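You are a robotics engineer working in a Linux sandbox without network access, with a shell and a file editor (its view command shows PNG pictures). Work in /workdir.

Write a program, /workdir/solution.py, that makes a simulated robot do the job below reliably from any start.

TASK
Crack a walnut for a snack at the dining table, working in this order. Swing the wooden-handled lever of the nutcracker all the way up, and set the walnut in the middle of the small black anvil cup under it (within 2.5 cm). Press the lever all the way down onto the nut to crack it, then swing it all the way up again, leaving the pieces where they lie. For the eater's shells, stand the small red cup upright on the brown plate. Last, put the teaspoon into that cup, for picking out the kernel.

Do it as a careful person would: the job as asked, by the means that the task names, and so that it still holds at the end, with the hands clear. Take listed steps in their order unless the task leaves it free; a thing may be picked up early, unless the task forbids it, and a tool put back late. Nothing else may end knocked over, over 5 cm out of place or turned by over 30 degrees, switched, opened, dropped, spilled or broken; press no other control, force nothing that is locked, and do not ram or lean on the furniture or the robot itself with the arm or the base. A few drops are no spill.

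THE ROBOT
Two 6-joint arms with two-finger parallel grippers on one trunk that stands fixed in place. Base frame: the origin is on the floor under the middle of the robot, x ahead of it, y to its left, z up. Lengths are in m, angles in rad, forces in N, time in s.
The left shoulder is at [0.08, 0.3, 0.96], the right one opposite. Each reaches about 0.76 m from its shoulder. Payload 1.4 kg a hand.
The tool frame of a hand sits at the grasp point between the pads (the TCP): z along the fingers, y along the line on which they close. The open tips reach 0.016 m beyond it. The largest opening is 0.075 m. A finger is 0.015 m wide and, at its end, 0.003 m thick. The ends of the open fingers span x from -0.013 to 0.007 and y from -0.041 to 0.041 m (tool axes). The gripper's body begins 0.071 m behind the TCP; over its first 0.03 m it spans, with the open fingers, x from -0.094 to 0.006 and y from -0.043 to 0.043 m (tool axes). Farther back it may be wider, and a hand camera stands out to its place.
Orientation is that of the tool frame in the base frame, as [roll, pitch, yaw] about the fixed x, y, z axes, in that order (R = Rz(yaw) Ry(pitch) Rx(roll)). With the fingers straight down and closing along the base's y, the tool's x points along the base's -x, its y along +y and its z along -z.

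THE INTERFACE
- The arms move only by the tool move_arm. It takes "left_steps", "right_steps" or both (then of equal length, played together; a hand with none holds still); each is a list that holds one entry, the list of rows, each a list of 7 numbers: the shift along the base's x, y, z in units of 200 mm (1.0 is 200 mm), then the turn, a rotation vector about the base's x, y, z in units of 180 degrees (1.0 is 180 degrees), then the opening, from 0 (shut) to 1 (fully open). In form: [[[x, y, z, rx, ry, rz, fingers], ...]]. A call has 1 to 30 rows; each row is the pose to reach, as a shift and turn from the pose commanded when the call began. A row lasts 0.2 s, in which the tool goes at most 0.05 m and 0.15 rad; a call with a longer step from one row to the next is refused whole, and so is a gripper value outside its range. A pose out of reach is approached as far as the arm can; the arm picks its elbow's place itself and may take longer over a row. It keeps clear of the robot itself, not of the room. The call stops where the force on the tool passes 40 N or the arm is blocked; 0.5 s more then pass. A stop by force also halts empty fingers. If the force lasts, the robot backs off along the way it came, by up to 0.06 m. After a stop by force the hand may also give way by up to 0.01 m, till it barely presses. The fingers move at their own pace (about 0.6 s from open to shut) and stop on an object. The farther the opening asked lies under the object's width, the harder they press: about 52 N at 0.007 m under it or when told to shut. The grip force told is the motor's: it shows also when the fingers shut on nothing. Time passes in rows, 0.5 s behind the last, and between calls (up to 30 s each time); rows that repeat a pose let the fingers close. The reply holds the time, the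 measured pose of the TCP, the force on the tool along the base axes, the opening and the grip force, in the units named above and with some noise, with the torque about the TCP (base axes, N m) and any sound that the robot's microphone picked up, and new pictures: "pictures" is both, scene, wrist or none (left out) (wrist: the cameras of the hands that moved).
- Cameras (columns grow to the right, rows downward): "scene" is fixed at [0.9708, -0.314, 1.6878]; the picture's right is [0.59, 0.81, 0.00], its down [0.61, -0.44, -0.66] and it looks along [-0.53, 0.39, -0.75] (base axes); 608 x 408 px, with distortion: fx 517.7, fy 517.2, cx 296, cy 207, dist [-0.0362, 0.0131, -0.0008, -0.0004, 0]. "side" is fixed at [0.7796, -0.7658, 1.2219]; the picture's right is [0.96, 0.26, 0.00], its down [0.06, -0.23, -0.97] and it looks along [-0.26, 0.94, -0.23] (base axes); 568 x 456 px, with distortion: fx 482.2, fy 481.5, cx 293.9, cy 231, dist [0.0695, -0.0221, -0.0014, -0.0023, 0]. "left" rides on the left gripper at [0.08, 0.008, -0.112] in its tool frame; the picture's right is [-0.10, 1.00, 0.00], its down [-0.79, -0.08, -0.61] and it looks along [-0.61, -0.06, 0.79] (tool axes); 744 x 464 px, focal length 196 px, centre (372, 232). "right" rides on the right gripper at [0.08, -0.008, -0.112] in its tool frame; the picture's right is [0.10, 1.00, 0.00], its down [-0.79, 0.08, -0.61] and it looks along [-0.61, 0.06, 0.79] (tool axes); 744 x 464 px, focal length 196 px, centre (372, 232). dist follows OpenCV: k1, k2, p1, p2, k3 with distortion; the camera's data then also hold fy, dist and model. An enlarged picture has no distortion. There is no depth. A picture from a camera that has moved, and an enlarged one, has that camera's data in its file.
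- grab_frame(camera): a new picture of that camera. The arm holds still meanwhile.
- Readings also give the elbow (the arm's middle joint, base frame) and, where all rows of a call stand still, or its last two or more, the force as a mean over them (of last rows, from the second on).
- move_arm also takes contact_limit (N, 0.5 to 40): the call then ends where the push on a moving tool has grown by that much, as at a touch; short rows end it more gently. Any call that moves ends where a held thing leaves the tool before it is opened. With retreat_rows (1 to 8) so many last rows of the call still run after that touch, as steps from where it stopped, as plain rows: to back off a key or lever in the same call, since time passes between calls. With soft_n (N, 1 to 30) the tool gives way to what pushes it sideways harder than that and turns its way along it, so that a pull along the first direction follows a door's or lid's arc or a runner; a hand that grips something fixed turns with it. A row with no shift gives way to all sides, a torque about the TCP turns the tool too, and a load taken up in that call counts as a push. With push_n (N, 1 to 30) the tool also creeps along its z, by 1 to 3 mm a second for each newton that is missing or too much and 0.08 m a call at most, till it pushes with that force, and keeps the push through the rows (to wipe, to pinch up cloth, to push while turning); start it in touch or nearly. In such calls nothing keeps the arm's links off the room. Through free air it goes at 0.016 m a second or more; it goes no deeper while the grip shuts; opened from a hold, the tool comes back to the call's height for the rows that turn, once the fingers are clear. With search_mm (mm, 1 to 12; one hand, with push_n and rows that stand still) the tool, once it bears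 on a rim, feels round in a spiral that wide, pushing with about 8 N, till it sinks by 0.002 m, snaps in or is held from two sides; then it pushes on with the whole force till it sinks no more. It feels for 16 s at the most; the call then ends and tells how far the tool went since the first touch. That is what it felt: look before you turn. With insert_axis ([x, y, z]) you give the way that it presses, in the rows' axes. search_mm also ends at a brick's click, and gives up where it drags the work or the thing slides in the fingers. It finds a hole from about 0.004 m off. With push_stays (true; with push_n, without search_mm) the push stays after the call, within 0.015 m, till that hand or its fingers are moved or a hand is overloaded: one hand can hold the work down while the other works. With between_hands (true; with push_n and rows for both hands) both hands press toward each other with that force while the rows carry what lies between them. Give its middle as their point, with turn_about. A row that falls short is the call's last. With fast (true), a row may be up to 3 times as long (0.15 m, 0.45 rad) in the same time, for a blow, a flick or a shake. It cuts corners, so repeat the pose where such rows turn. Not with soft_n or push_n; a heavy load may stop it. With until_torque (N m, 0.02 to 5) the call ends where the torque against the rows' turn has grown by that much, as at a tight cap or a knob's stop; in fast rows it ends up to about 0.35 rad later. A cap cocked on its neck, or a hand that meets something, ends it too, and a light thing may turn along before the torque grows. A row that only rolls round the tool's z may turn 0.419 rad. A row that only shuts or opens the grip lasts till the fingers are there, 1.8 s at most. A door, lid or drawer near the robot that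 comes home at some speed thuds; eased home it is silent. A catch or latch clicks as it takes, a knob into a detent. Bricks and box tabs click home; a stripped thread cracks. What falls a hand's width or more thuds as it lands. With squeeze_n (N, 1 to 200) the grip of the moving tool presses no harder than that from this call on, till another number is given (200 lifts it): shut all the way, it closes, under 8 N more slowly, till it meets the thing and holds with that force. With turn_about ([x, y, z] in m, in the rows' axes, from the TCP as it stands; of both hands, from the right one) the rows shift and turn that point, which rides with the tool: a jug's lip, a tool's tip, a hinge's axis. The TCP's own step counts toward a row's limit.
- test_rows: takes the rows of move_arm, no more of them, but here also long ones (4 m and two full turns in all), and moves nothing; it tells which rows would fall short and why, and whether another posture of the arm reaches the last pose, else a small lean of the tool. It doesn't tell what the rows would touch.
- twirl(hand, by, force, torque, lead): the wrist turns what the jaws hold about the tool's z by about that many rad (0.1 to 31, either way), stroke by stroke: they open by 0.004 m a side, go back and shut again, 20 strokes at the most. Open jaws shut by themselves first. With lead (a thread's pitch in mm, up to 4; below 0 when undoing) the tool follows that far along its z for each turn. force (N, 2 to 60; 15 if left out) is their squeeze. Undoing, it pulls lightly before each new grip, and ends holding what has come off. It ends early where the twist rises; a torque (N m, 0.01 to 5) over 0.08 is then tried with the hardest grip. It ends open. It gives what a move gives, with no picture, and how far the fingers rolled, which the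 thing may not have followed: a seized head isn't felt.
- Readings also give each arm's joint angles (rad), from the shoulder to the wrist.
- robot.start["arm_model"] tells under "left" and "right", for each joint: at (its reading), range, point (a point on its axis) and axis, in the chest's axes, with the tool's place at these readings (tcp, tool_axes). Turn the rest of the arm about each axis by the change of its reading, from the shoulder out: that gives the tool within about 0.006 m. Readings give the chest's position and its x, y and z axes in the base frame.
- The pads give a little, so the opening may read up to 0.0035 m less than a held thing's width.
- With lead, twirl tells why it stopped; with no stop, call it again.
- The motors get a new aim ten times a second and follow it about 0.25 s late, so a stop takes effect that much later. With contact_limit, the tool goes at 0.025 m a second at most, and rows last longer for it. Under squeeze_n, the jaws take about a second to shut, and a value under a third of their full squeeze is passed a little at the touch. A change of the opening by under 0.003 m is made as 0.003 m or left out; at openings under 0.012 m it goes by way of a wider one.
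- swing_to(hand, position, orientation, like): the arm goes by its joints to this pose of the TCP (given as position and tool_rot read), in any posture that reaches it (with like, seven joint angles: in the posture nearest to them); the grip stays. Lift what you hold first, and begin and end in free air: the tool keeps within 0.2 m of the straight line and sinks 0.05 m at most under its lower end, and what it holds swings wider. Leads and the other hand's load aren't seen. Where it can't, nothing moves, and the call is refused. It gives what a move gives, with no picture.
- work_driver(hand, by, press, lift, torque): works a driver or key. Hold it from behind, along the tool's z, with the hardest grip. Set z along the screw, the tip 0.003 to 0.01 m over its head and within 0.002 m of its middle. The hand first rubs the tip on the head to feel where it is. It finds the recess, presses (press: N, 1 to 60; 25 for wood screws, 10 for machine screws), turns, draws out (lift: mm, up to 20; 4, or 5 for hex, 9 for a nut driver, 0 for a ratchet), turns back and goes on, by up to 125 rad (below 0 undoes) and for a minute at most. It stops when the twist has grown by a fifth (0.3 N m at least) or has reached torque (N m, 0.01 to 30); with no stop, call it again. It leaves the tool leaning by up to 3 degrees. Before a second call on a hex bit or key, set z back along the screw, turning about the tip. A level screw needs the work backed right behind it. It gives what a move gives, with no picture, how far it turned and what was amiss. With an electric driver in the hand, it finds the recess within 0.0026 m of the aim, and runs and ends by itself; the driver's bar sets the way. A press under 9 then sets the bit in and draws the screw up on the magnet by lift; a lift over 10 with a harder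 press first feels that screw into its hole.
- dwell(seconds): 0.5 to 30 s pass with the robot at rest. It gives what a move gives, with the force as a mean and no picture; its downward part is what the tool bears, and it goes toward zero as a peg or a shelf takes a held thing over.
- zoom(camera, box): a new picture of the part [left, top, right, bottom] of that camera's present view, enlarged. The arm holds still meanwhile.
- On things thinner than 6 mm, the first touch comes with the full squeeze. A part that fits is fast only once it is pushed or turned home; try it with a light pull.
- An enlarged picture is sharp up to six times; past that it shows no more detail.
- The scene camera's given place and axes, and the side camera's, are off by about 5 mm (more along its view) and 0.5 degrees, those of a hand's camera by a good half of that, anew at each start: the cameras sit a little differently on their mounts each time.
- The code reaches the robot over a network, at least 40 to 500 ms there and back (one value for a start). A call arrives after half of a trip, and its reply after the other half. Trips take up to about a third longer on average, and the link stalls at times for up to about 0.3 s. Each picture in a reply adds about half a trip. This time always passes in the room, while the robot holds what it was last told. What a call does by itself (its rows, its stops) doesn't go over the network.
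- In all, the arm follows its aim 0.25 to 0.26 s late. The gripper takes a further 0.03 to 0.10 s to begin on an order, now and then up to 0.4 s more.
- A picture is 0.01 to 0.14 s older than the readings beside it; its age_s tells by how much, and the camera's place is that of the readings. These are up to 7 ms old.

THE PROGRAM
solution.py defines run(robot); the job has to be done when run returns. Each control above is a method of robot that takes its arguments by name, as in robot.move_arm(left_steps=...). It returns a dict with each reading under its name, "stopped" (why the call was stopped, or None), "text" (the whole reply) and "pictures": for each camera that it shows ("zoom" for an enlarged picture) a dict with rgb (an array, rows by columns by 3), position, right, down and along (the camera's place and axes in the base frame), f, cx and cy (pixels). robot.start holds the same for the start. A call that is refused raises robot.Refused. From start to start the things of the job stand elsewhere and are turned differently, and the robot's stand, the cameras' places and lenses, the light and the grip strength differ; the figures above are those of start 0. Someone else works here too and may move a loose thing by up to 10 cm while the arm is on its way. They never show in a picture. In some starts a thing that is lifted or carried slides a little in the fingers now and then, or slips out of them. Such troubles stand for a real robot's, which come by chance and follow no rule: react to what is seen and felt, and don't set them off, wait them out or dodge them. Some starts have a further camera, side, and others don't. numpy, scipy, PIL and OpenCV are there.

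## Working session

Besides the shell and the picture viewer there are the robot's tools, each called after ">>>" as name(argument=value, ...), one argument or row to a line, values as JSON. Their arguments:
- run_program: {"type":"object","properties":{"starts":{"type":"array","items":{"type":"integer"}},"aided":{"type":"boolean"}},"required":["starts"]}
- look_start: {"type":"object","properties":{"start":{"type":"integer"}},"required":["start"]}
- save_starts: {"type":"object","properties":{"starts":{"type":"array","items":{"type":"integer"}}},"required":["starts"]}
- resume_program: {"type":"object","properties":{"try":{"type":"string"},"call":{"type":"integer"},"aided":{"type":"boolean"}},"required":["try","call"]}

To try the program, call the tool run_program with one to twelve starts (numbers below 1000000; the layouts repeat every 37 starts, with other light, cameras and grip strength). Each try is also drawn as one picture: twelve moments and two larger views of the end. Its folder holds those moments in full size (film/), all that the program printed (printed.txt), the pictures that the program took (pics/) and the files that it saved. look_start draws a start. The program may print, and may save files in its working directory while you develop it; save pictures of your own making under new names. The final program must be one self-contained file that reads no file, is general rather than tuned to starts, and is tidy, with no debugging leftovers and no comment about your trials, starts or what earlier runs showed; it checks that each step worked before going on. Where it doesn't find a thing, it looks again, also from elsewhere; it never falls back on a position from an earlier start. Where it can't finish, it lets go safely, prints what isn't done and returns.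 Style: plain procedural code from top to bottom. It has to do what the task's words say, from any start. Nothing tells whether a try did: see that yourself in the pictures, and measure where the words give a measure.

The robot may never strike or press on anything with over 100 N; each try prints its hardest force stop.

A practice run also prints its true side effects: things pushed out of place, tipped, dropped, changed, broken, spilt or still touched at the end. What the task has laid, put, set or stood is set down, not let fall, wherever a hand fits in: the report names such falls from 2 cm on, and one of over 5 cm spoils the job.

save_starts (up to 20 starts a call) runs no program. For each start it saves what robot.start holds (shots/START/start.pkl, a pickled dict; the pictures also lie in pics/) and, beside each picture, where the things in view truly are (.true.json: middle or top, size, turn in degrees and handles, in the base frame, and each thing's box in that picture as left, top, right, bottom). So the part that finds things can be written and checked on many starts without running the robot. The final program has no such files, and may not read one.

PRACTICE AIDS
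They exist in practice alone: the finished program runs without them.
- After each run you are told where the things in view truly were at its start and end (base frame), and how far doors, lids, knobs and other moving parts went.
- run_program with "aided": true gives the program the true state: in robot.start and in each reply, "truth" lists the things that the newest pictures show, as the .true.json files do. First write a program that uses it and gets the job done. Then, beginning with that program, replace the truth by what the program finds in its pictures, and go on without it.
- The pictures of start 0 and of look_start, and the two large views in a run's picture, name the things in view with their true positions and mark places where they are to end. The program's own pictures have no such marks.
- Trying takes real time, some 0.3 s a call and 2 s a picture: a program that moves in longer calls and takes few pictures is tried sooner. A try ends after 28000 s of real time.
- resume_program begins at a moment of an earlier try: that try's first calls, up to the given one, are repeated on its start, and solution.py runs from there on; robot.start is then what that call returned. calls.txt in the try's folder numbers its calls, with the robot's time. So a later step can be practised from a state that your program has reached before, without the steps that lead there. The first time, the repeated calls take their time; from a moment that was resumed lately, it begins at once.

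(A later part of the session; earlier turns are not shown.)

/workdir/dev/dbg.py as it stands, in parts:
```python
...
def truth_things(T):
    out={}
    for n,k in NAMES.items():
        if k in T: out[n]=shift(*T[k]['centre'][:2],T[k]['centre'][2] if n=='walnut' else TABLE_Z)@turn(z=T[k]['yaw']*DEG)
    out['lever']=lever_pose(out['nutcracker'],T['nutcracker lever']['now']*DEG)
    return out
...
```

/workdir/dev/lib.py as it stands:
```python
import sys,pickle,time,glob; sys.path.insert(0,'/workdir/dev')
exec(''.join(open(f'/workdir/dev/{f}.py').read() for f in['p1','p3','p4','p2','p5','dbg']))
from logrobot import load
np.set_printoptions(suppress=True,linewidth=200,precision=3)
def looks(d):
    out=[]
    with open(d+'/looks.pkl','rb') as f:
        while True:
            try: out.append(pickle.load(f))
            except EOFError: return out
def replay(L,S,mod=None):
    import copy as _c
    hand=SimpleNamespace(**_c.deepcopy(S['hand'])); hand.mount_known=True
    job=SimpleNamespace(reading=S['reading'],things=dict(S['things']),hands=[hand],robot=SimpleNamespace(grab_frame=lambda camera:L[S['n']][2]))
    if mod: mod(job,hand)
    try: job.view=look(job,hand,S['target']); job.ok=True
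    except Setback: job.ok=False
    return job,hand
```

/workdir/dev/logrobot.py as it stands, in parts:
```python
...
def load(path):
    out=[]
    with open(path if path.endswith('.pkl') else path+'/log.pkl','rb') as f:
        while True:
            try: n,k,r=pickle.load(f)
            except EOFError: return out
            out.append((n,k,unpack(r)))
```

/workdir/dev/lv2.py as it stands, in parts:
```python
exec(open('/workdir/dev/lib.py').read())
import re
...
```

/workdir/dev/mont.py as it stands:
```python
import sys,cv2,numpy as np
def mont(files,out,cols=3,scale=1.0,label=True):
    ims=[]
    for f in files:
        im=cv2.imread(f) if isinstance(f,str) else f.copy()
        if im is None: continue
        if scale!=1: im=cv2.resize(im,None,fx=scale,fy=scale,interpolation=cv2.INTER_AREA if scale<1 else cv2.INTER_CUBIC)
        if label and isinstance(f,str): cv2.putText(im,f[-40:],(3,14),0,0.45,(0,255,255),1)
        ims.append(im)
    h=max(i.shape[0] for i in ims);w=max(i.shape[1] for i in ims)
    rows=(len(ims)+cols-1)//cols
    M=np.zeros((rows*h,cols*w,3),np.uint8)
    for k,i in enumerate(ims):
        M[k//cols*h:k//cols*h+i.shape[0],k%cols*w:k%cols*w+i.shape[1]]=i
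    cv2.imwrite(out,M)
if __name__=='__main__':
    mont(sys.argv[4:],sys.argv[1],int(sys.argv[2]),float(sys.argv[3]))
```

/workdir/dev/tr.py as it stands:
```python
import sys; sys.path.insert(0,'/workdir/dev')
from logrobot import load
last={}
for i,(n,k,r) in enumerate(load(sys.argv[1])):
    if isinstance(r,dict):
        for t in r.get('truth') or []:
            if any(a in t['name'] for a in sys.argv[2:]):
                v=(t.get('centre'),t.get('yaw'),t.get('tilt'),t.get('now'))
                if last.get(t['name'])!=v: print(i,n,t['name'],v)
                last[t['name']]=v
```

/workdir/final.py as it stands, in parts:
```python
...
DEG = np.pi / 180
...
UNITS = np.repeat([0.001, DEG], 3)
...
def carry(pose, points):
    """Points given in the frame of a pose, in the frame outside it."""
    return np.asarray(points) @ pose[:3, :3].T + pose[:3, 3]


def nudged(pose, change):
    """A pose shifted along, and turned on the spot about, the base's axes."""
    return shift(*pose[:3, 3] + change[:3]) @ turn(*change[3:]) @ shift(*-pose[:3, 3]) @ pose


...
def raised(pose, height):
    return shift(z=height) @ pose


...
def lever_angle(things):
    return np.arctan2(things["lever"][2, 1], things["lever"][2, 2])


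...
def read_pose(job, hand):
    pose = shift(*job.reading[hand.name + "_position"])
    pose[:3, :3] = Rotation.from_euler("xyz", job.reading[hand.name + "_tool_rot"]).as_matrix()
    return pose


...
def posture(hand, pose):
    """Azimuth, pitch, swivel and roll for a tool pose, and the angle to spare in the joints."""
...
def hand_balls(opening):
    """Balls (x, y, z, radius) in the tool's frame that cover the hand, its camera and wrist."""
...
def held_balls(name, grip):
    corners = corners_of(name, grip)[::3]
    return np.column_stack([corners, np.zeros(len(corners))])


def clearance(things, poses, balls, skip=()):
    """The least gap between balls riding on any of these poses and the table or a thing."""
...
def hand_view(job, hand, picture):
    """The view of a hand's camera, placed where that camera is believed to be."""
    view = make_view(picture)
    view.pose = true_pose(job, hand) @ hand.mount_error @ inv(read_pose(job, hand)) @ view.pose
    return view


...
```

```bash
cd /workdir; grep -v '^~' runs/030_start53/dbg.txt | awk '/place the cup/{f=1} f' | grep -v "TRUE \(lev\|nutc\|wal\)" | head -75 | cut -c1-190; python dev/tr.py runs/030_start53 dish
```

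```text
142 ===== place the cup
142 grip cup left 0.128 [-7.1 43.8 4.9 5.1]
142 travel left [466.4 260.0 865.0] way () 19.4
144 look left [-9.4 1.6 1.6] [-1.7 -1.9 1.7] nut:(0.756,530) lev:(0.806,106) pla:(0.885,189) cup:(0.856,180) spo:(0.874,82)
144 grip cup left 0.128 [-7.3 43.8 5.1 5.3]
144 travel left [464.9 258.8 835.0] way () 2
146 look left [-8.7 1.3 2.3] [-1.8 -1.9 1.5] nut:(0.783,504) lev:(0.806,85) pla:(0.772,173) cup:(0.759,180) spo:(0.809,83)
148   settled [-1.9 0.1 -1.6] (0.8,0.7,1.9)
148    TRUE cup [478.0 297.0 783.0] -178 0
148    EST cup [469.9 297.8 760.0] -2.91e-11
150   settled [-0.3 0.1 0.2] (-2.9,0.6,1.5)
151 fingers 0 9.6 31.1
151   took [0.6 1.1 0.5 0.5 -0.4 -0.1]
151    TRUE cup [476.0 297.0 783.0] -173 0
152   place 0.000404
152 travel left [653.3 175.0 829.7] way ([462.1 259.2 823.3],[653.3 175.0 829.7]) 0.605
154 look left [-9.3 4.4 1.1] [-1.4 -0.7 1.7] nut:(0.804,437) lev:(0.954,133) pla:(0.174,214) loa:(0.448,157)
154 SETBACK the plate is not where it was seen before
154 travel left [464.9 258.8 820.0] way () 0.255
156 sight scene (nutcracker,0.794,892,944,48.5,54.8,11.6) [605.6 -67.2 760.0] 4.75 
157 sight scene (lever,0.866,280,383,25.7,-20.3,3.1) [597.9 27.5 834.0] -75 
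158 sight scene (plate,0.0551,314,314,77.5,66.5,22.3) [662.6 196.3 794.8] 1.76e-12 NO
160 sight scene (plate,0.988,314,314,46.3,44.6,12.6) [776.5 177.9 759.1] -8.72e-12 
160 gauge 0.865
161 sight scene (spoon,0.968,156,162,63.1,77.5,5.03) [437.3 29.0 760.0] 57 
161    TRUE plate [782.0 175.0 772.0] -94 0
161    TRUE cup [472.0 291.0 789.0] -159 9
161    TRUE spoon [443.0 29.0 762.0] 57 2
161 ===== place the cup
161   place inf
161 travel left [464.9 258.8 818.0] way () 16
163 look left [-12.0 -0.4 3.1] [-1.7 -1.6 1.6] nut:(0.779,477) lev:(0.833,57) pla:(0.773,87) spo:(0.892,89) loa:(0.31,147)
166   TOUCH [-11.7 2.2 -8.6] (-3.9,-1.8,7.1)
167   settled [-13.6 2.7 -9.8] (0.2,1.4,0.1)
167 SETBACK the left hand met something on its way
168 sight scene (nutcracker,0.789,892,944,48.8,55.1,11.6) [605.7 -67.1 760.0] 4.73 
169 sight scene (lever,0.875,280,383,25.8,-18.8,3) [598.2 27.6 834.0] -74.9 
170 sight scene (plate,0.996,314,314,45.7,44.6,12.7) [776.7 178.6 760.1] -1.63e-11 
170 gauge -0.0961
171 sight scene (spoon,0.962,156,162,62.2,76.6,5.13) [437.4 29.0 760.0] 56.8 
171    TRUE plate [782.0 175.0 772.0] -94 0
171    TRUE cup [487.0 295.0 783.0] -159 0
171    TRUE spoon [443.0 29.0 762.0] 57 2
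171 ===== place the cup
171   place inf
171 travel left [464.9 258.8 818.0] way () 11.7
173 look left [-12.0 1.3 3.2] [-1.6 -1.6 1.8] nut:(0.769,481) lev:(0.743,60) pla:(0.702,101) spo:(0.866,80) loa:(0.51,147)
173   regrip [23.4 -2.8 2.3 2.2 13.7 -5.3]
174   settled [-0.2 0.8 -0.5] (-0.9,2.2,4.1)
180   settled [-5.9 0.7 -4.4] (2.5,0.4,5.9)
180    REL cup est [-301.6 118.7 26.9] 1.23 0.0746 true [-294.0 120.0 25.0] 3 -161
181 fingers 0.0232 23.2 0.3
181    TRUE cup [481.0 292.0 792.0] -161 15
182 SETBACK the cup cannot be brought to its place in this grip
182 travel left [200.0 400.0 970.0] way () 13.6
184 sight scene (nutcracker,0.785,892,944,48.6,54.6,11.7) [605.7 -67.2 760.0] 4.74 
185 sight scene (lever,0.877,280,383,26,-18.9,2.95) [598.1 27.5 834.0] -74.9 
186 sight scene (plate,0.998,314,314,46,44.3,12.7) [776.7 178.5 760.0] -2.43e-11 
186 gauge 0.011
187 sight scene (cup,0.92,182,182,25.8,25.7,16.6) [467.2 293.1 760.0] -3.28e-11 
188 sight scene (spoon,0.976,156,162,63.3,76,5.16) [437.3 29.0 760.0] 57 
188    TRUE plate [782.0 175.0 772.0] -94 0
188    TRUE cup [474.0 291.0 783.0] -155 0
188    TRUE spoon [443.0 29.0 762.0] 57 2
188 ===== place the cup
188 grip cup None inf None
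188 SETBACK no hand can take the cup to its place
189 sight scene (nutcracker,0.787,892,944,48.5,54.6,11.7) [605.7 -67.2 760.0] 4.74 
190 sight scene (lever,0.865,280,383,25.9,-18.8,3.07) [598.2 27.5 834.0] -74.9 
191 sight scene (plate,0.999,314,314,46.2,44.4,12.6) [776.7 178.6 760.1] -2.72e-11 
191 gauge -0.0608
192 sight scene (cup,0.89,182,182,26.6,26.6,16.3) [467.3 293.2 760.0] -3.56e-11 
193 sight scene (spoon,0.976,156,162,63,76.7,5.08) [437.3 28.9 760.0] 57 
193    TRUE plate [782.0 175.0 772.0] -94 0
193    TRUE cup [474.0 291.0 783.0] -155 0
0 start nut dish ([0.679, 0.208, 0.772], -102.0, 0, None)
153 move_arm nut dish ([0.782, 0.175, 0.772], -94.0, 0, None)
```

```bash
cd /workdir; cat > dev/pq.py <<'EOF'
import sys; sys.path.insert(0,'/workdir/dev')
from logrobot import load
import numpy as np
L=load(sys.argv[1]); h=sys.argv[2]; 
for i in range(int(sys.argv[3]),int(sys.argv[4])+1):
    n,k,r=L[i]
    if not isinstance(r,dict): print(i,n,r); continue
    t=[(np.round(np.array(t['centre'])*1e3).tolist(),t['yaw'],t['tilt']) for t in r.get('truth') or [] if sys.argv[5] in t['name']]
    print(i,n,len(k.get(h+'_steps',[[]])[0]),np.round(np.array(r.get(h+'_position',[0]))*1e3).tolist(),r.get(h+'_wrist_force'),r.get(h+'_gripper_width'),r.get(h+'_finger_force'),t,r.get('stopped') or '')
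EOF
python dev/pq.py runs/030_start53 left 149 168 cup; python dev/mont.py dev/m.jpg 3 1 runs/030_start53/fit/{154,163,173}.jpg
```

```text
149 move_arm 4 [478.0, 258.0, 796.0] [-2.9, -0.7, 4.0] 0.0336 0.1 [([478.0, 297.0, 783.0], -178.0, 0)] 
150 move_arm 2 [474.0, 257.0, 788.0] [-2.9, 0.6, 1.5] 0.0336 0.1 [([478.0, 297.0, 783.0], -178.0, 0)] 
151 move_arm 3 [474.0, 258.0, 788.0] [-2.7, 0.3, 3.1] 0.0096 31.1 [([476.0, 297.0, 783.0], -173.0, 0)] 
152 move_arm 4 [471.0, 258.0, 809.0] [1.5, -0.8, -4.9] 0.0056 25.1 [([472.0, 297.0, 783.0], -169.0, 0)] 
153 move_arm 20 [654.0, 179.0, 822.0] [-0.1, 0.1, 1.2] 0.0032 26.8 [([653.0, 218.0, 791.0], -172.0, 12)] 
154 grab_frame 0 [0.0] None None None [([653.0, 218.0, 791.0], -172.0, 12)] 
155 move_arm 18 [478.0, 255.0, 817.0] [5.3, -1.6, -1.6] 0.0032 26.1 [([472.0, 291.0, 789.0], -159.0, 9)] 
156 zoom 0 [0.0] None None None [([472.0, 291.0, 789.0], -159.0, 9)] 
157 zoom 0 [0.0] None None None [([472.0, 291.0, 789.0], -159.0, 9)] 
158 zoom 0 [0.0] None None None [([472.0, 291.0, 789.0], -159.0, 9)] 
159 zoom 0 [0.0] None None None [([472.0, 291.0, 789.0], -159.0, 9)] 
160 zoom 0 [0.0] None None None [([472.0, 291.0, 789.0], -159.0, 9)] 
161 zoom 0 [0.0] None None None [([472.0, 291.0, 789.0], -159.0, 9)] 
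162 move_arm 1 [478.0, 255.0, 817.0] [3.7, -1.5, -1.0] 0.0032 26.3 [([472.0, 291.0, 788.0], -159.0, 9)] 
163 grab_frame 0 [0.0] None None None [([472.0, 291.0, 788.0], -159.0, 9)] 
164 move_arm 2 [487.0, 255.0, 814.0] [-1.3, -1.2, 5.1] 0.0032 26.8 [([483.0, 292.0, 787.0], -159.0, 6)] 
165 move_arm 2 [488.0, 255.0, 811.0] [-3.1, -2.0, 6.5] 0.0032 27.2 [([483.0, 292.0, 786.0], -159.0, 5)] 
166 move_arm 2 [488.0, 257.0, 807.0] [-3.9, -1.8, 7.1] 0.0032 29.0 [([486.0, 294.0, 783.0], -159.0, 0)] 
167 move_arm 5 [490.0, 256.0, 809.0] [0.2, 1.4, 0.1] 0.0032 28.5 [([487.0, 295.0, 783.0], -159.0, 0)] 
168 zoom 0 [0.0] None None None [([487.0, 295.0, 783.0], -159.0, 0)] 
```

View /workdir/dev/m.jpg

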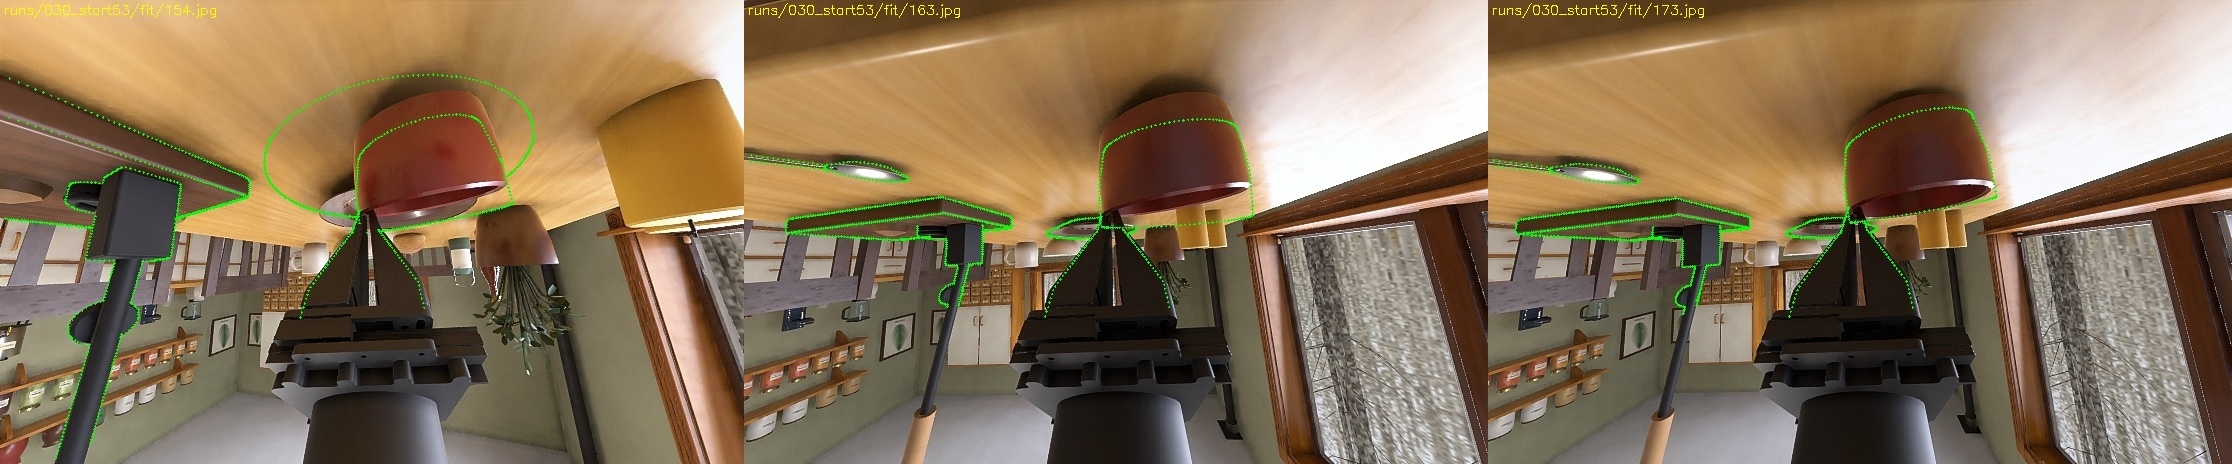

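```bash
cd /workdir; grep -v '^~' runs/030_start79/dbg.txt | awk '/place the spoon/{f=1} f' | grep -v "TRUE \(lev\|wal\|pla\|cup\)\|sight scene .\(nut\|lev\|pla\|cup\)\|gauge" | head -92 | cut -c1-170
```

```text
156 ===== place the spoon
156 grip spoon None inf None
156 stopover spoon right [496.2 -32.8 760.0] 90.7
156 travel right [515.7 -43.6 851.7] way () 2.77
158 look right [5.5 -3.8 -0.4] [0.9 -1.9 1.7] nut:(0.777,557) lev:(0.0714,14) pla:(0.267,85) cup:(0.627,24) spo:(0.903,148)
158 grip spoon None inf None
158 stopover spoon right [496.2 -32.8 760.0] 90.8
158 travel right [514.7 -44.9 801.7] way () 2
160 look right [6.2 -4.1 -0.7] [1.1 -2.1 1.7] nut:(0.67,538) lev:(0.697,10) pla:(0.34,72) cup:(0.584,23) spo:(0.899,142)
166   settled [-1.5 -0.7 -2.9] (5.7,2.7,-0.3)
166    TRUE spoon [509.0 -41.0 762.0] 91 2
166    EST spoon [514.8 -42.1 760.0] 90.9
172   settled [1.2 1.8 0.9] (7.6,3.7,-0.5)
174 fingers 0 5.3 31.2
174   took [-2.0 -1.4 -1.1 -0.3 0.2 0.1]
174    TRUE spoon [508.0 -41.0 762.0] 91 2
175   place inf
175 travel right [496.2 -36.2 804.7] way () 7.38
177 look right [6.0 -3.0 -3.5] [1.2 -2.4 1.8] nut:(0.732,537) lev:(1,2) pla:(0.391,77) cup:(0.774,9) loa:(0.835,103)
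177   regrip [0.5 -1.3 1.6 0.1 1.1 -0.0]
180   settled [0.4 0.7 -0.2] (8.2,5.5,-1.7)
183   settled [0.0 0.1 -0.4] (2.5,1.9,0.7)
183    REL spoon est [-189.0 -240.7 3.4] 0.231 90.7 true [-189.0 -242.0 7.0] 3 91
184 fingers 0.0213 21.5 0.1
184    TRUE spoon [490.0 -33.0 762.0] 90 2
185 SETBACK the spoon cannot be brought to its place in this grip
185 travel right [200.0 -400.0 970.0] way () 25
191 sight scene (spoon,0.98,156,162,39.6,82.3,5.2) [496.6 -31.9 760.0] 90.2 
191    TRUE nutcracker [602.0 -65.0 799.0] 1 0
191    TRUE spoon [490.0 -33.0 762.0] 90 2
191 ===== place the spoon
191 grip spoon left 0.716 [-32.1 17.1 -25.0 -53.9]
191 travel left [496.6 -18.2 851.4] way () 17.8
193 look left [5.7 -1.1 0.1] [-1.2 -1.7 0.1] nut:(0.903,622) lev:(0.932,116) spo:(0.94,156)
193 grip spoon left 0.717 [-32.2 17.3 -24.9 -53.6]
193 travel left [496.1 -19.8 801.4] way () 2
195 look left [5.4 -0.6 -1.1] [-1.3 -2.1 -0.0] nut:(0.752,666) lev:(0.931,84) spo:(0.913,155)
197   settled [-1.9 -0.6 0.2] (6.2,-2.1,0.5)
197    TRUE spoon [490.0 -33.0 762.0] 90 2
197    EST spoon [496.7 -32.6 760.0] 90.6
200   settled [0.5 0.1 1.4] (-0.9,0.8,1.9)
202 fingers 0 5 30.7
202   took [-0.3 2.7 -2.5 0.4 0.1 0.3]
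202    TRUE spoon [490.0 -33.0 762.0] 91 2
203   place 0.531
203 travel left [706.3 208.4 871.5] way ([495.3 -15.5 843.8],[706.3 208.4 871.5]) 1.84
204 STOP stopped in row 26 (left hand): the held thing left the tool; the commanded pose is now the measured one
205 SETBACK the spoon slipped out
205 travel left [200.0 400.0 970.0] way () 20
214 sight scene (spoon,0.24,160,164,80,81.2,42.3) [482.0 556.2 760.0] -166 NO
215 sight scene (spoon,0.216,160,164,91.2,92,31.2) [575.0 556.6 760.0] -167 NO
216 sight scene (spoon,0.352,159,165,96.3,99.2,26) [776.2 556.3 760.0] -166 NO
225 sight scene (spoon,0.513,156,162,41.3,85.5,10.1) [326.3 -115.7 760.0] -33.7 NO
226 sight scene (spoon,0.56,158,162,57.9,76.2,43) [481.7 -259.8 760.0] -178 NO
227 sight scene (spoon,0.759,84,162,20.8,59.7,6.51) [607.3 192.0 779.7] -56.2 NO
227 travel left [330.0 300.0 1000.0] way () 25
229 look left [3.4 -1.4 1.9] [-0.0 -3.2 -0.2] nut:(0.77,256) pla:(0.958,93) cup:(0.78,62)
231 sight left (spoon,0.654,104,164,22.7,65.9,22.4) [583.0 -49.2 760.0] -100 NO
232 sight left (spoon,0.488,159,164,79.1,78.6,48.6) [700.0 -58.0 780.0] 79.7 NO
233 sight left (spoon,0.57,150,164,83.8,82.2,47.4) [702.5 -47.1 780.0] 80.4 NO
242 sight left (spoon,0.528,149,164,84.3,81.7,47.3) [703.0 -45.8 780.0] 80.2 NO
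243 sight left (spoon,0.536,157,162,57.8,74.2,36.9) [405.6 107.4 760.0] 92.2 NO
244 sight left (spoon,0.553,102,168,72.4,87.1,6.82) [639.7 46.0 780.0] -33.3 NO
244 travel right [330.0 -100.0 1000.0] way () 25
246 look right [1.6 5.1 3.3] [0.7 -1.2 1.7] nut:(0.738,260) lev:(0.48,22) pla:(0.977,70) cup:(0.711,46)
248 sight right (spoon,0.441,159,164,39.3,57.4,25) [694.1 -49.7 780.0] 76.4 NO
249 sight right (spoon,0.265,159,164,71.1,79.4,42.5) [691.9 -86.4 780.0] -98.4 NO
250 sight right (spoon,0.611,72,167,21.5,64.4,21.3) [587.3 -46.1 760.0] 74.3 NO
259 sight right (spoon,0.462,160,168,9.6,70.3,2.63) [845.8 -310.8 760.0] 157 NO
260 sight right (spoon,0.485,156,162,38.4,69.5,25.1) [599.8 -359.0 760.0] 145 NO
261 sight right (spoon,0.462,157,162,41.5,69,10.3) [476.2 -369.3 760.0] 2.31 NO
261 travel left [330.0 300.0 1000.0] way () 25
263 look left [2.7 0.6 2.3] [0.1 -3.2 -0.5] nut:(0.654,197) lev:(0.662,59) pla:(0.85,98) cup:(0.848,54)
265 sight left (spoon,0.552,105,167,98,93,3.65) [638.3 45.4 780.0] -35.4 NO
266 sight left (spoon,0.333,154,164,63.6,75.4,18.4) [746.0 -496.4 760.0] 110 NO
267 sight left (spoon,0.327,157,164,44.3,24.5,3.19) [815.0 -204.9 760.0] -41.3 NO
276 sight left (spoon,0.523,158,163,30.4,65.5,23.1) [301.9 -432.0 760.0] 5.77 NO
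277 sight left (spoon,0.528,161,165,40.6,48.2,17.9) [269.7 -81.1 760.0] -152 NO
278 sight left (spoon,0.566,160,164,20.4,51.1,12.9) [583.1 -238.3 760.0] 4.67 NO
278 travel right [330.0 -100.0 1000.0] way () 25
280 look right [-0.4 2.4 5.5] [0.7 -1.5 2.3] nut:(0.747,291) lev:(0.835,57) pla:(0.58,52) cup:(0.71,54)
282 sight right (spoon,0.338,157,164,9.43,55.4,4.66) [682.7 537.2 760.0] 73 NO
283 sight right (spoon,0.341,156,164,10.5,53.9,4.87) [667.8 495.0 760.0] 73 NO
292 sight right (spoon,0.838,141,166,48.3,76,1.12) [605.6 68.7 780.0] 166 
293 sight right (spoon,0.703,124,166,49.4,59.4,1.53) [636.9 60.1 780.0] -16 
294 sight right (spoon,0.577,160,166,4.71,47.9,8.97) [328.2 225.1 760.0] -2.53 NO
294 travel left [200.0 400.0 970.0] way () 25
295 travel right [200.0 -400.0 970.0] way () 25
296    TRUE nutcracker [648.0 -12.0 799.0] -15 0
296    TRUE spoon [608.0 64.0 782.0] 142 20
296 ===== place the spoon
296 grip spoon left 0.742 [-23.9 29.6 4.9 8.5]
```

```bash
cd /workdir; grep -v '^~' runs/030_start82/dbg.txt | awk '/place the spoon/{f=1} f' | grep -v "TRUE \(lev\|wal\|pla\|cup\|nutc\)\|sight scene .\(nut\|lev\|pla\|cup\)\|gauge" | sed -n 12,42p | cut -c1-170
```

```text
171 fingers 0 5.1 33
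171   took [-3.4 3.6 -1.6 0.0 0.6 0.4]
171    TRUE spoon [485.0 57.0 762.0] 81 2
172   place 0.0816
172 travel left [699.1 257.3 877.8] way ([436.0 66.7 845.8],[699.1 257.3 877.8]) 0.594
175 look left [4.9 0.1 1.3] [1.0 -2.8 -0.6] nut:(0.919,142) pla:(0.986,158) cup:(0.852,110) loa:(0.9,79)
175   regrip [-2.3 -0.4 -1.4 0.0 -0.1 0.0]
175    REL spoon est [42.3 1.9 117.8] 33.7 179 true [44.0 3.0 115.0] 31 179
175   risk 0.0235 [0.0 33.0 180.0] [-4.4 42.8 3.0 3.2] [-2.6 0.9 -2.6 0.0 0.1 0.0]
175 travel left [704.7 258.2 866.4] way () 4.32
177 look left [9.5 3.0 -4.1] [1.0 -1.8 -0.4] nut:(0.86,97) pla:(0.981,157) cup:(0.927,108) loa:(0.884,78)
177   regrip [-0.4 -0.1 1.5 0.0 -0.4 0.0]
177    REL spoon est [57.4 2.7 98.4] 33 180 true [56.0 3.0 97.0] 30 -180
177   risk 0.000397 [0.0 33.0 180.0] [-4.4 42.4 3.0 3.2] [-2.3 0.0 1.0 0.0 0.4 0.0]
179   settled [-0.6 -1.2 -0.9] (7.2,0.3,-0.8)
185   settled [0.1 0.0 -2.0] (-1.5,-0.9,-1.4)
185    REL spoon est [31.6 -0.0 53.4] 32.9 -180 true [26.0 0.0 62.0] 31 -180
186 fingers 0.0211 21.3 0
186    TRUE spoon [688.0 255.0 809.0] 177 103
187 travel left [200.0 400.0 970.0] way () 16.6
193 sight scene (spoon,0.368,160,166,31.6,34.9,23.1) [704.6 254.7 806.5] 179 NO
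195 sight scene (spoon,0.228,157,162,23.4,53.8,6.61) [411.4 99.5 760.0] -97.7 NO
196 sight scene (spoon,0.499,104,162,56.5,68.7,26.8) [248.5 -49.2 760.0] -1.69 NO
205 sight scene (spoon,0.693,156,162,47.8,69.5,20.9) [255.8 239.4 760.0] -1.85 
206 sight scene (spoon,0.527,156,162,23.3,61,29.4) [289.1 252.8 760.0] -3.44 NO
207 sight scene (spoon,0.51,158,162,48.4,69.9,21.8) [342.7 233.5 760.0] 175 NO
207    TRUE spoon [688.0 255.0 809.0] 177 103
207 ===== place the spoon
207 grip spoon left 0.765 [-18.7 19.2 5.7 15.9]
207 travel left [252.5 239.5 851.7] way () 25
208 TEXT (left hand out of reach, approached as far as the arm can: row 7 (row 7: the arm would meet the robot's body; short by 0.007 m and 0.017 rad))
```

```bash
cd /workdir; python dev/tr.py runs/030_start79 "lever nutcracker" teaspoon | awk '$1>198' | head -40; python dev/pq.py runs/030_start79 right 278 280 "lever nutc"; python dev/pq.py runs/030_start79 left 201 206 "teasp"; python dev/mont.py dev/m.jpg 3 1 runs/030_start79/fit/{209,227,280,292}.jpg runs/030_start82/fit/{193,205}.jpg
```

```text
202 move_arm teaspoon ([0.49, -0.033, 0.762], 91.0, 2, None)
203 move_arm teaspoon ([0.488, -0.032, 0.781], 91.0, 2, None)
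204 move_arm teaspoon ([0.608, 0.064, 0.782], 142.0, 20, None)
204 move_arm lever nutcracker ([0.648, -0.012, 0.799], -15.0, 0, None)
308 move_arm teaspoon ([0.606, 0.064, 0.782], 144.0, 19, None)
309 move_arm teaspoon ([0.605, 0.064, 0.782], 145.0, 19, None)
310 move_arm teaspoon ([0.605, 0.063, 0.781], 145.0, 19, None)
311 move_arm teaspoon ([0.604, 0.064, 0.781], 145.0, 19, None)
346 move_arm teaspoon ([0.604, 0.063, 0.781], 145.0, 19, None)
347 move_arm teaspoon ([0.591, 0.068, 0.779], 145.0, 15, None)
348 swing_to teaspoon ([0.59, 0.068, 0.779], 145.0, 15, None)
349 move_arm teaspoon ([0.602, 0.064, 0.845], 144.0, 17, None)
350 move_arm teaspoon ([0.211, 0.415, 0.95], -145.0, 11, None)
352 zoom teaspoon ([0.211, 0.415, 0.95], -145.0, 10, None)
371 move_arm teaspoon ([0.657, 0.588, 0.003], -163.0, 180, None)
278 zoom 0 [0.0] None None None [([648.0, -12.0, 799.0], -15.0, 0)] 
279 move_arm 6 [326.0, -103.0, 993.0] [2.4, 3.1, 1.4] 0.0749 0.0 [([648.0, -12.0, 799.0], -15.0, 0)] 
280 grab_frame 0 [0.0] None None None [([648.0, -12.0, 799.0], -15.0, 0)] 
201 move_arm 5 [490.0, -16.0, 775.0] [-0.7, 1.0, 4.0] 0.0284 0.1 [([490.0, -33.0, 762.0], 90.0, 2)] 
202 move_arm 3 [491.0, -16.0, 775.0] [0.0, -0.4, 4.2] 0.005 30.7 [([490.0, -33.0, 762.0], 91.0, 2)] 
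203 move_arm 6 [490.0, -15.0, 795.0] [12.1, -5.8, -2.1] 0.005 31.0 [([488.0, -32.0, 781.0], 91.0, 2)] 
204 move_arm 30 [663.0, 171.0, 869.0] [0.1, 0.3, 0.1] 0.0 39.7 [([608.0, 64.0, 782.0], 142.0, 20)] stopped in row 26 (left hand): the held thing left the tool; the commanded pose is now the measured one
205 swing_to 0 [663.0, 172.0, 869.0] [-0.2, -0.5, 0.6] 0.0 39.3 [([608.0, 64.0, 782.0], 142.0, 20)] 
206 move_arm 19 [195.0, 400.0, 970.0] [1.0, -1.7, -1.4] 0.0 39.8 [([608.0, 64.0, 782.0], 142.0, 20)] 
```

View /workdir/dev/m.jpg

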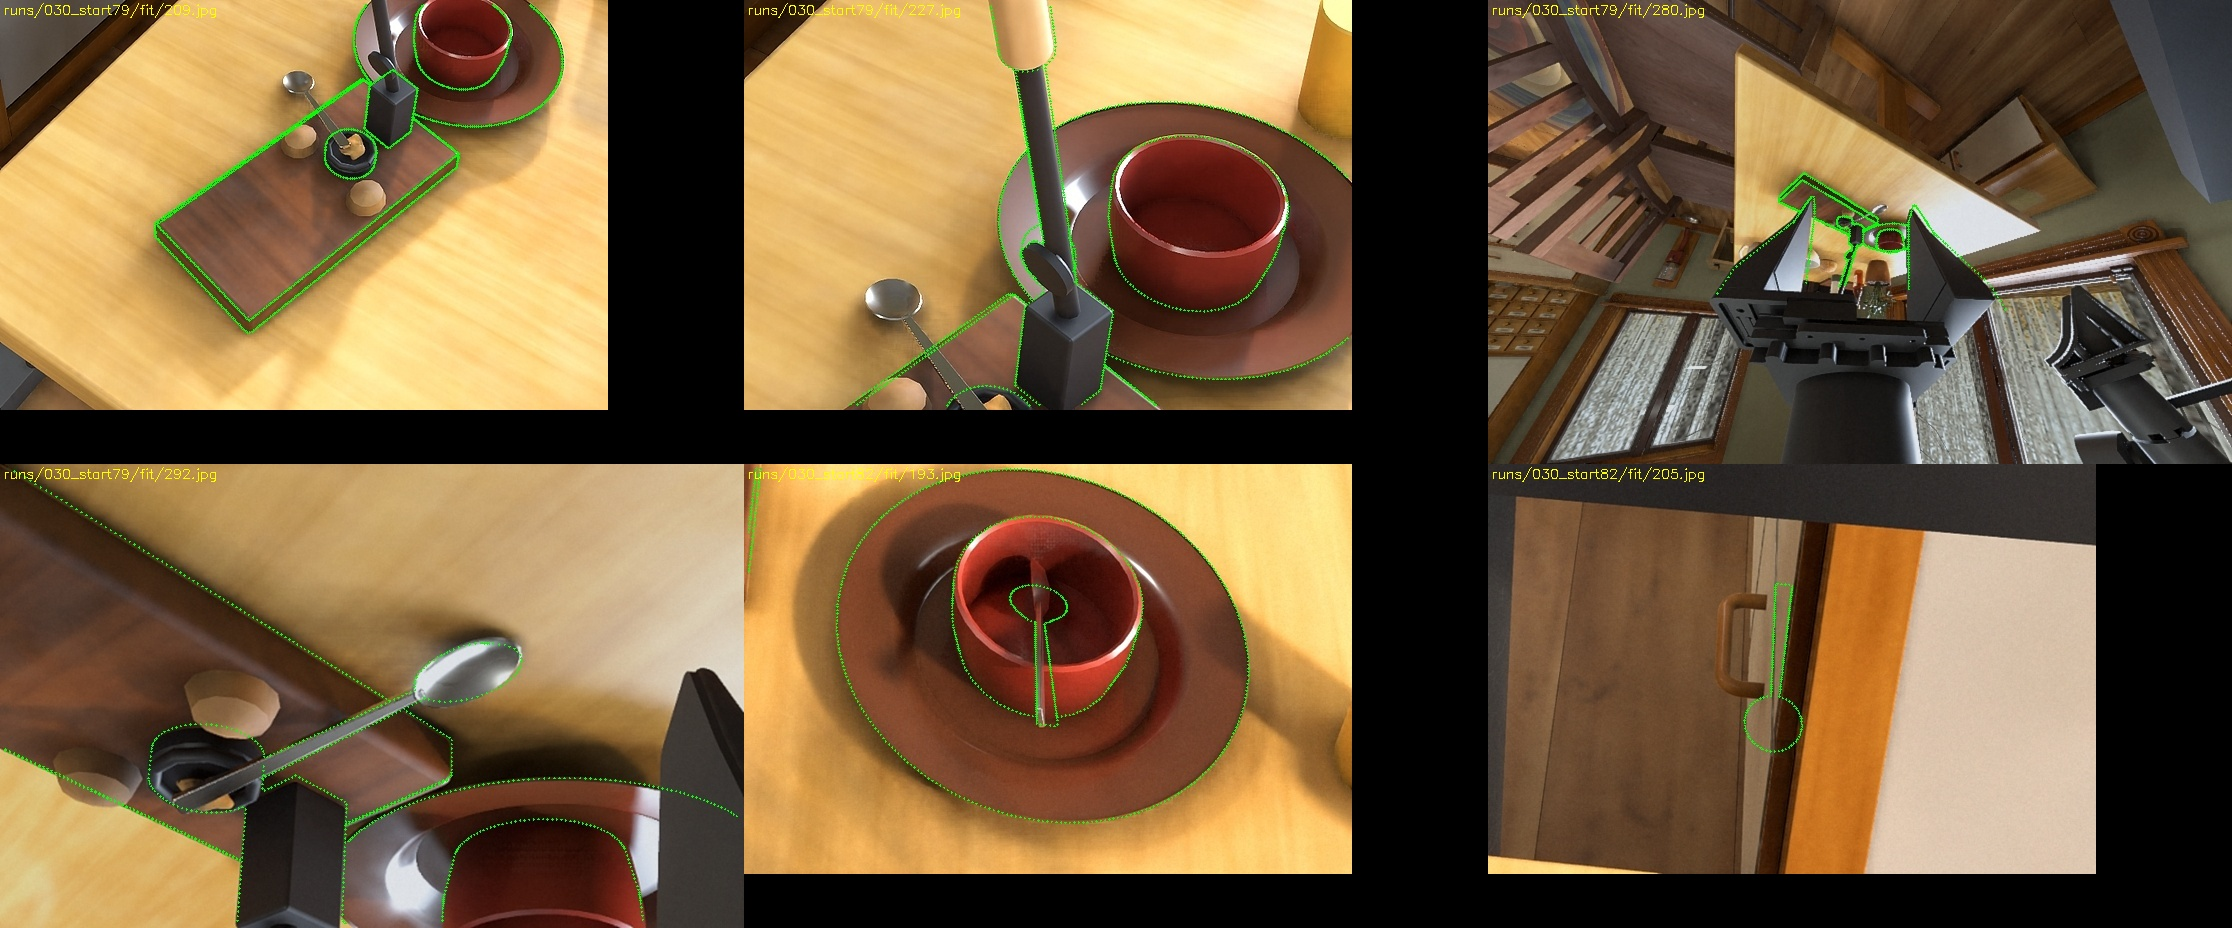

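```bash
cd /workdir/dev; cat > way.py <<'EOF'
exec(open('/workdir/dev/lib.py').read())
d,n,h=sys.argv[1],int(sys.argv[2]),sys.argv[3]
L=load(d); T={}
for _,_,r in L[:n]:
    if isinstance(r,dict):
        for t in r.get('truth') or []: T[t['name']]=t
things=truth_things(T)
S=[s for s in looks(d) if s['n']<n][-1]
print('believed',S['things']['nutcracker'][:3,3],lever_angle(S['things'])/DEG,'true',things['nutcracker'][:3,3],S['hand']['error']/UNITS)
hand=SimpleNamespace(**S['hand']); job=SimpleNamespace(reading=L[n-1][2])
P0=read_pose(job,hand); B=hand_balls(0.005)
for i,row in enumerate(L[n][1][h+'_steps'][0]):
    P=nudged(nudged(P0,np.array(row[:6])*np.repeat([.2,np.pi],3)),hand.error)
    g=[(clearance({k:S['things'][k]},[P],B[j:j+1],['table']),k,j) for k in ('lever','nutcracker') for j in range(len(B))]
    m=min(g); print(i,P[:3,3]*1e3,posture(hand,P)[0]/DEG,round(m[0]*1e3),m[1],B[m[2]])
EOF
OMP_NUM_THREADS=1 python way.py ../runs/030_start79 204 left
```

```text
believed [ 0.609 -0.066  0.76 ] -75.3580794928599 true [ 0.602 -0.065  0.76 ] [ 5.686 -1.084  0.06  -1.158 -1.669  0.073]
0 [495.285 -15.148 804.818] [-31.875  15.754 -24.873 -53.418] 48 nutcracker [0.005 0.004 0.014 0.002]
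1 [494.985 -14.312 814.675] [-31.825  15.512 -24.847 -53.451] 50 lever [0.005 0.004 0.014 0.002]
2 [494.685 -13.476 824.533] [-31.775  15.27  -24.822 -53.484] 50 lever [0.005 0.004 0.014 0.002]
3 [494.385 -12.64  834.391] [-31.725  15.029 -24.797 -53.518] 49 lever [-0.044  0.    -0.175  0.06 ]
4 [502.499  -4.026 835.457] [-30.765  16.781 -23.582 -51.403] 50 lever [0.005 0.004 0.014 0.002]
5 [510.614   4.587 836.523] [-29.806  18.541 -22.372 -49.28 ] 46 lever [-0.052  0.034 -0.082  0.012]
6 [518.728  13.2   837.589] [-28.849  20.308 -21.169 -47.148] 36 lever [-0.076  0.034 -0.082  0.012]
7 [526.843  21.813 838.656] [-27.895  22.082 -19.969 -45.007] 29 lever [-0.076  0.034 -0.082  0.012]
8 [534.957  30.426 839.722] [-26.945  23.862 -18.774 -42.857] 24 lever [-0.076  0.034 -0.082  0.012]
9 [543.072  39.039 840.788] [-25.999  25.649 -17.581 -40.696] 24 lever [-0.076  0.034 -0.082  0.012]
10 [551.186  47.653 841.855] [-25.059  27.442 -16.39  -38.524] 24 lever [-0.085  0.011 -0.066  0.011]
11 [559.301  56.266 842.921] [-24.126  29.239 -15.199 -36.34 ] 21 nutcracker [-0.009  0.004  0.013  0.002]
12 [567.415  64.879 843.987] [-23.2    31.042 -14.007 -34.144] 16 nutcracker [-0.009  0.004  0.013  0.002]
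13 [575.53   73.492 845.054] [-22.282  32.848 -12.813 -31.936] 18 nutcracker [-0.009 -0.004  0.013  0.002]
14 [583.644  82.105 846.12 ] [-21.375  34.658 -11.615 -29.716] 23 nutcracker [-0.009 -0.004  0.013  0.002]
15 [591.759  90.719 847.186] [-20.477  36.47  -10.412 -27.483] 31 nutcracker [-0.009 -0.004  0.013  0.002]
16 [599.873  99.332 848.252] [-19.592  38.283  -9.201 -25.237] 40 nutcracker [-0.009 -0.004  0.013  0.002]
17 [607.988 107.945 849.319] [-18.718  40.098  -7.982 -22.979] 50 nutcracker [-0.009 -0.004  0.013  0.002]
18 [616.102 116.558 850.385] [-17.858  41.912  -6.751 -20.708] 50 lever [0.005 0.004 0.014 0.002]
19 [624.217 125.171 851.451] [-17.013  43.726  -5.509 -18.425] 50 lever [0.005 0.004 0.014 0.002]
20 [632.331 133.785 852.518] [-16.183  45.538  -4.252 -16.13 ] 50 lever [0.005 0.004 0.014 0.002]
21 [640.446 142.398 853.584] [-15.369  47.347  -2.979 -13.825] 50 lever [0.005 0.004 0.014 0.002]
22 [648.56  151.011 854.65 ] [-14.572  49.153  -1.689 -11.509] 50 lever [0.005 0.004 0.014 0.002]
23 [656.675 159.624 855.717] [-13.792  50.955  -0.38   -9.184] 50 lever [0.005 0.004 0.014 0.002]
24 [664.789 168.237 856.783] [-13.031  52.751   0.951  -6.851] 50 lever [0.005 0.004 0.014 0.002]
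25 [672.904 176.851 857.849] [-12.289  54.543   2.303  -4.51 ] 50 lever [0.005 0.004 0.014 0.002]
26 [681.018 185.464 858.916] [-11.567  56.328   3.68   -2.163] 50 lever [0.005 0.004 0.014 0.002]
27 [689.133 194.077 859.982] [-10.864  58.107   5.081   0.188] 50 lever [0.005 0.004 0.014 0.002]
28 [697.247 202.69  861.048] [-10.182  59.879   6.507   2.543] 50 lever [0.005 0.004 0.014 0.002]
29 [705.362 211.303 862.114] [-9.521 61.644  7.961  4.899] 50 lever [0.005 0.004 0.014 0.002]
```

```bash
cd /workdir/dev; cat >> way.py <<'EOF'
if len(sys.argv)>4:
    grip=inv(nudged(read_pose(SimpleNamespace(reading=L[n-2][2]),hand),hand.error))@S['things']['spoon']
    dense=np.column_stack([carry(grip,np.linspace((-.07,0,.003),(.07,0,.003),29)),np.zeros(29)])
    for i,row in enumerate(L[n][1][h+'_steps'][0]):
        P=nudged(nudged(raised(P0,0.009),np.array(row[:6])*np.repeat([.2,np.pi],3)),hand.error)
        print(i,[round(1e3*clearance({k:S['things'][k] for k in ('lever','nutcracker')},[P],b,['table'])) for b in (held_balls('spoon',grip),dense)],end='; ')
EOF
OMP_NUM_THREADS=1 python way.py ../runs/030_start79 204 left 1 | tail -1; python pq.py ../runs/030_start79 left 343 351 teasp
```

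```text
0 [48, 50]; 1 [50, 50]; 2 [50, 50]; 3 [50, 50]; 4 [50, 50]; 5 [50, 50]; 6 [50, 50]; 7 [50, 50]; 8 [50, 50]; 9 [48, 38]; 10 [46, 25]; 11 [38, 12]; 12 [28, 6]; 13 [19, 0]; 14 [18, 9]; 15 [29, 15]; 16 [40, 28]; 17 [50, 42]; 18 [50, 50]; 19 [50, 50]; 20 [50, 50]; 21 [50, 50]; 22 [50, 50]; 23 [50, 50]; 24 [50, 50]; 25 [50, 50]; 26 [50, 50]; 27 [50, 50]; 28 [50, 50]; 29 [50, 50]; 343 move_arm 2 [584.0, 78.0, 811.0] [-5.6, 2.8, 1.0] 0.0284 0.1 [([604.0, 64.0, 781.0], 145.0, 19)] 
344 move_arm 1 [586.0, 78.0, 804.0] [-3.5, 1.2, 1.0] 0.0284 0.1 [([604.0, 64.0, 781.0], 145.0, 19)] 
345 move_arm 2 [584.0, 78.0, 796.0] [-1.7, 0.6, 0.8] 0.0284 0.0 [([604.0, 64.0, 781.0], 145.0, 19)] 
346 move_arm 6 [572.0, 84.0, 781.0] [0.4, 0.2, 0.5] 0.0284 0.0 [([604.0, 63.0, 781.0], 145.0, 19)] 
347 move_arm 3 [571.0, 84.0, 780.0] [2.3, -1.6, 0.2] 0.0046 36.1 [([591.0, 68.0, 779.0], 145.0, 15)] stopped in row 3 (left hand): the held thing left the tool; the commanded pose is now the measured one
348 swing_to 0 [570.0, 84.0, 780.0] [1.2, -0.1, -0.7] 0.005 30.6 [([590.0, 68.0, 779.0], 145.0, 15)] 
349 move_arm 8 [582.0, 79.0, 845.0] [-3.3, 1.9, -1.8] 0.005 31.2 [([602.0, 64.0, 845.0], 144.0, 17)] 
350 move_arm 19 [195.0, 397.0, 965.0] [0.1, -2.7, -1.7] 0.005 30.9 [([211.0, 415.0, 950.0], -145.0, 11)] 
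351 zoom 0 [0.0] None None None [([211.0, 415.0, 950.0], -145.0, 11)] 
```

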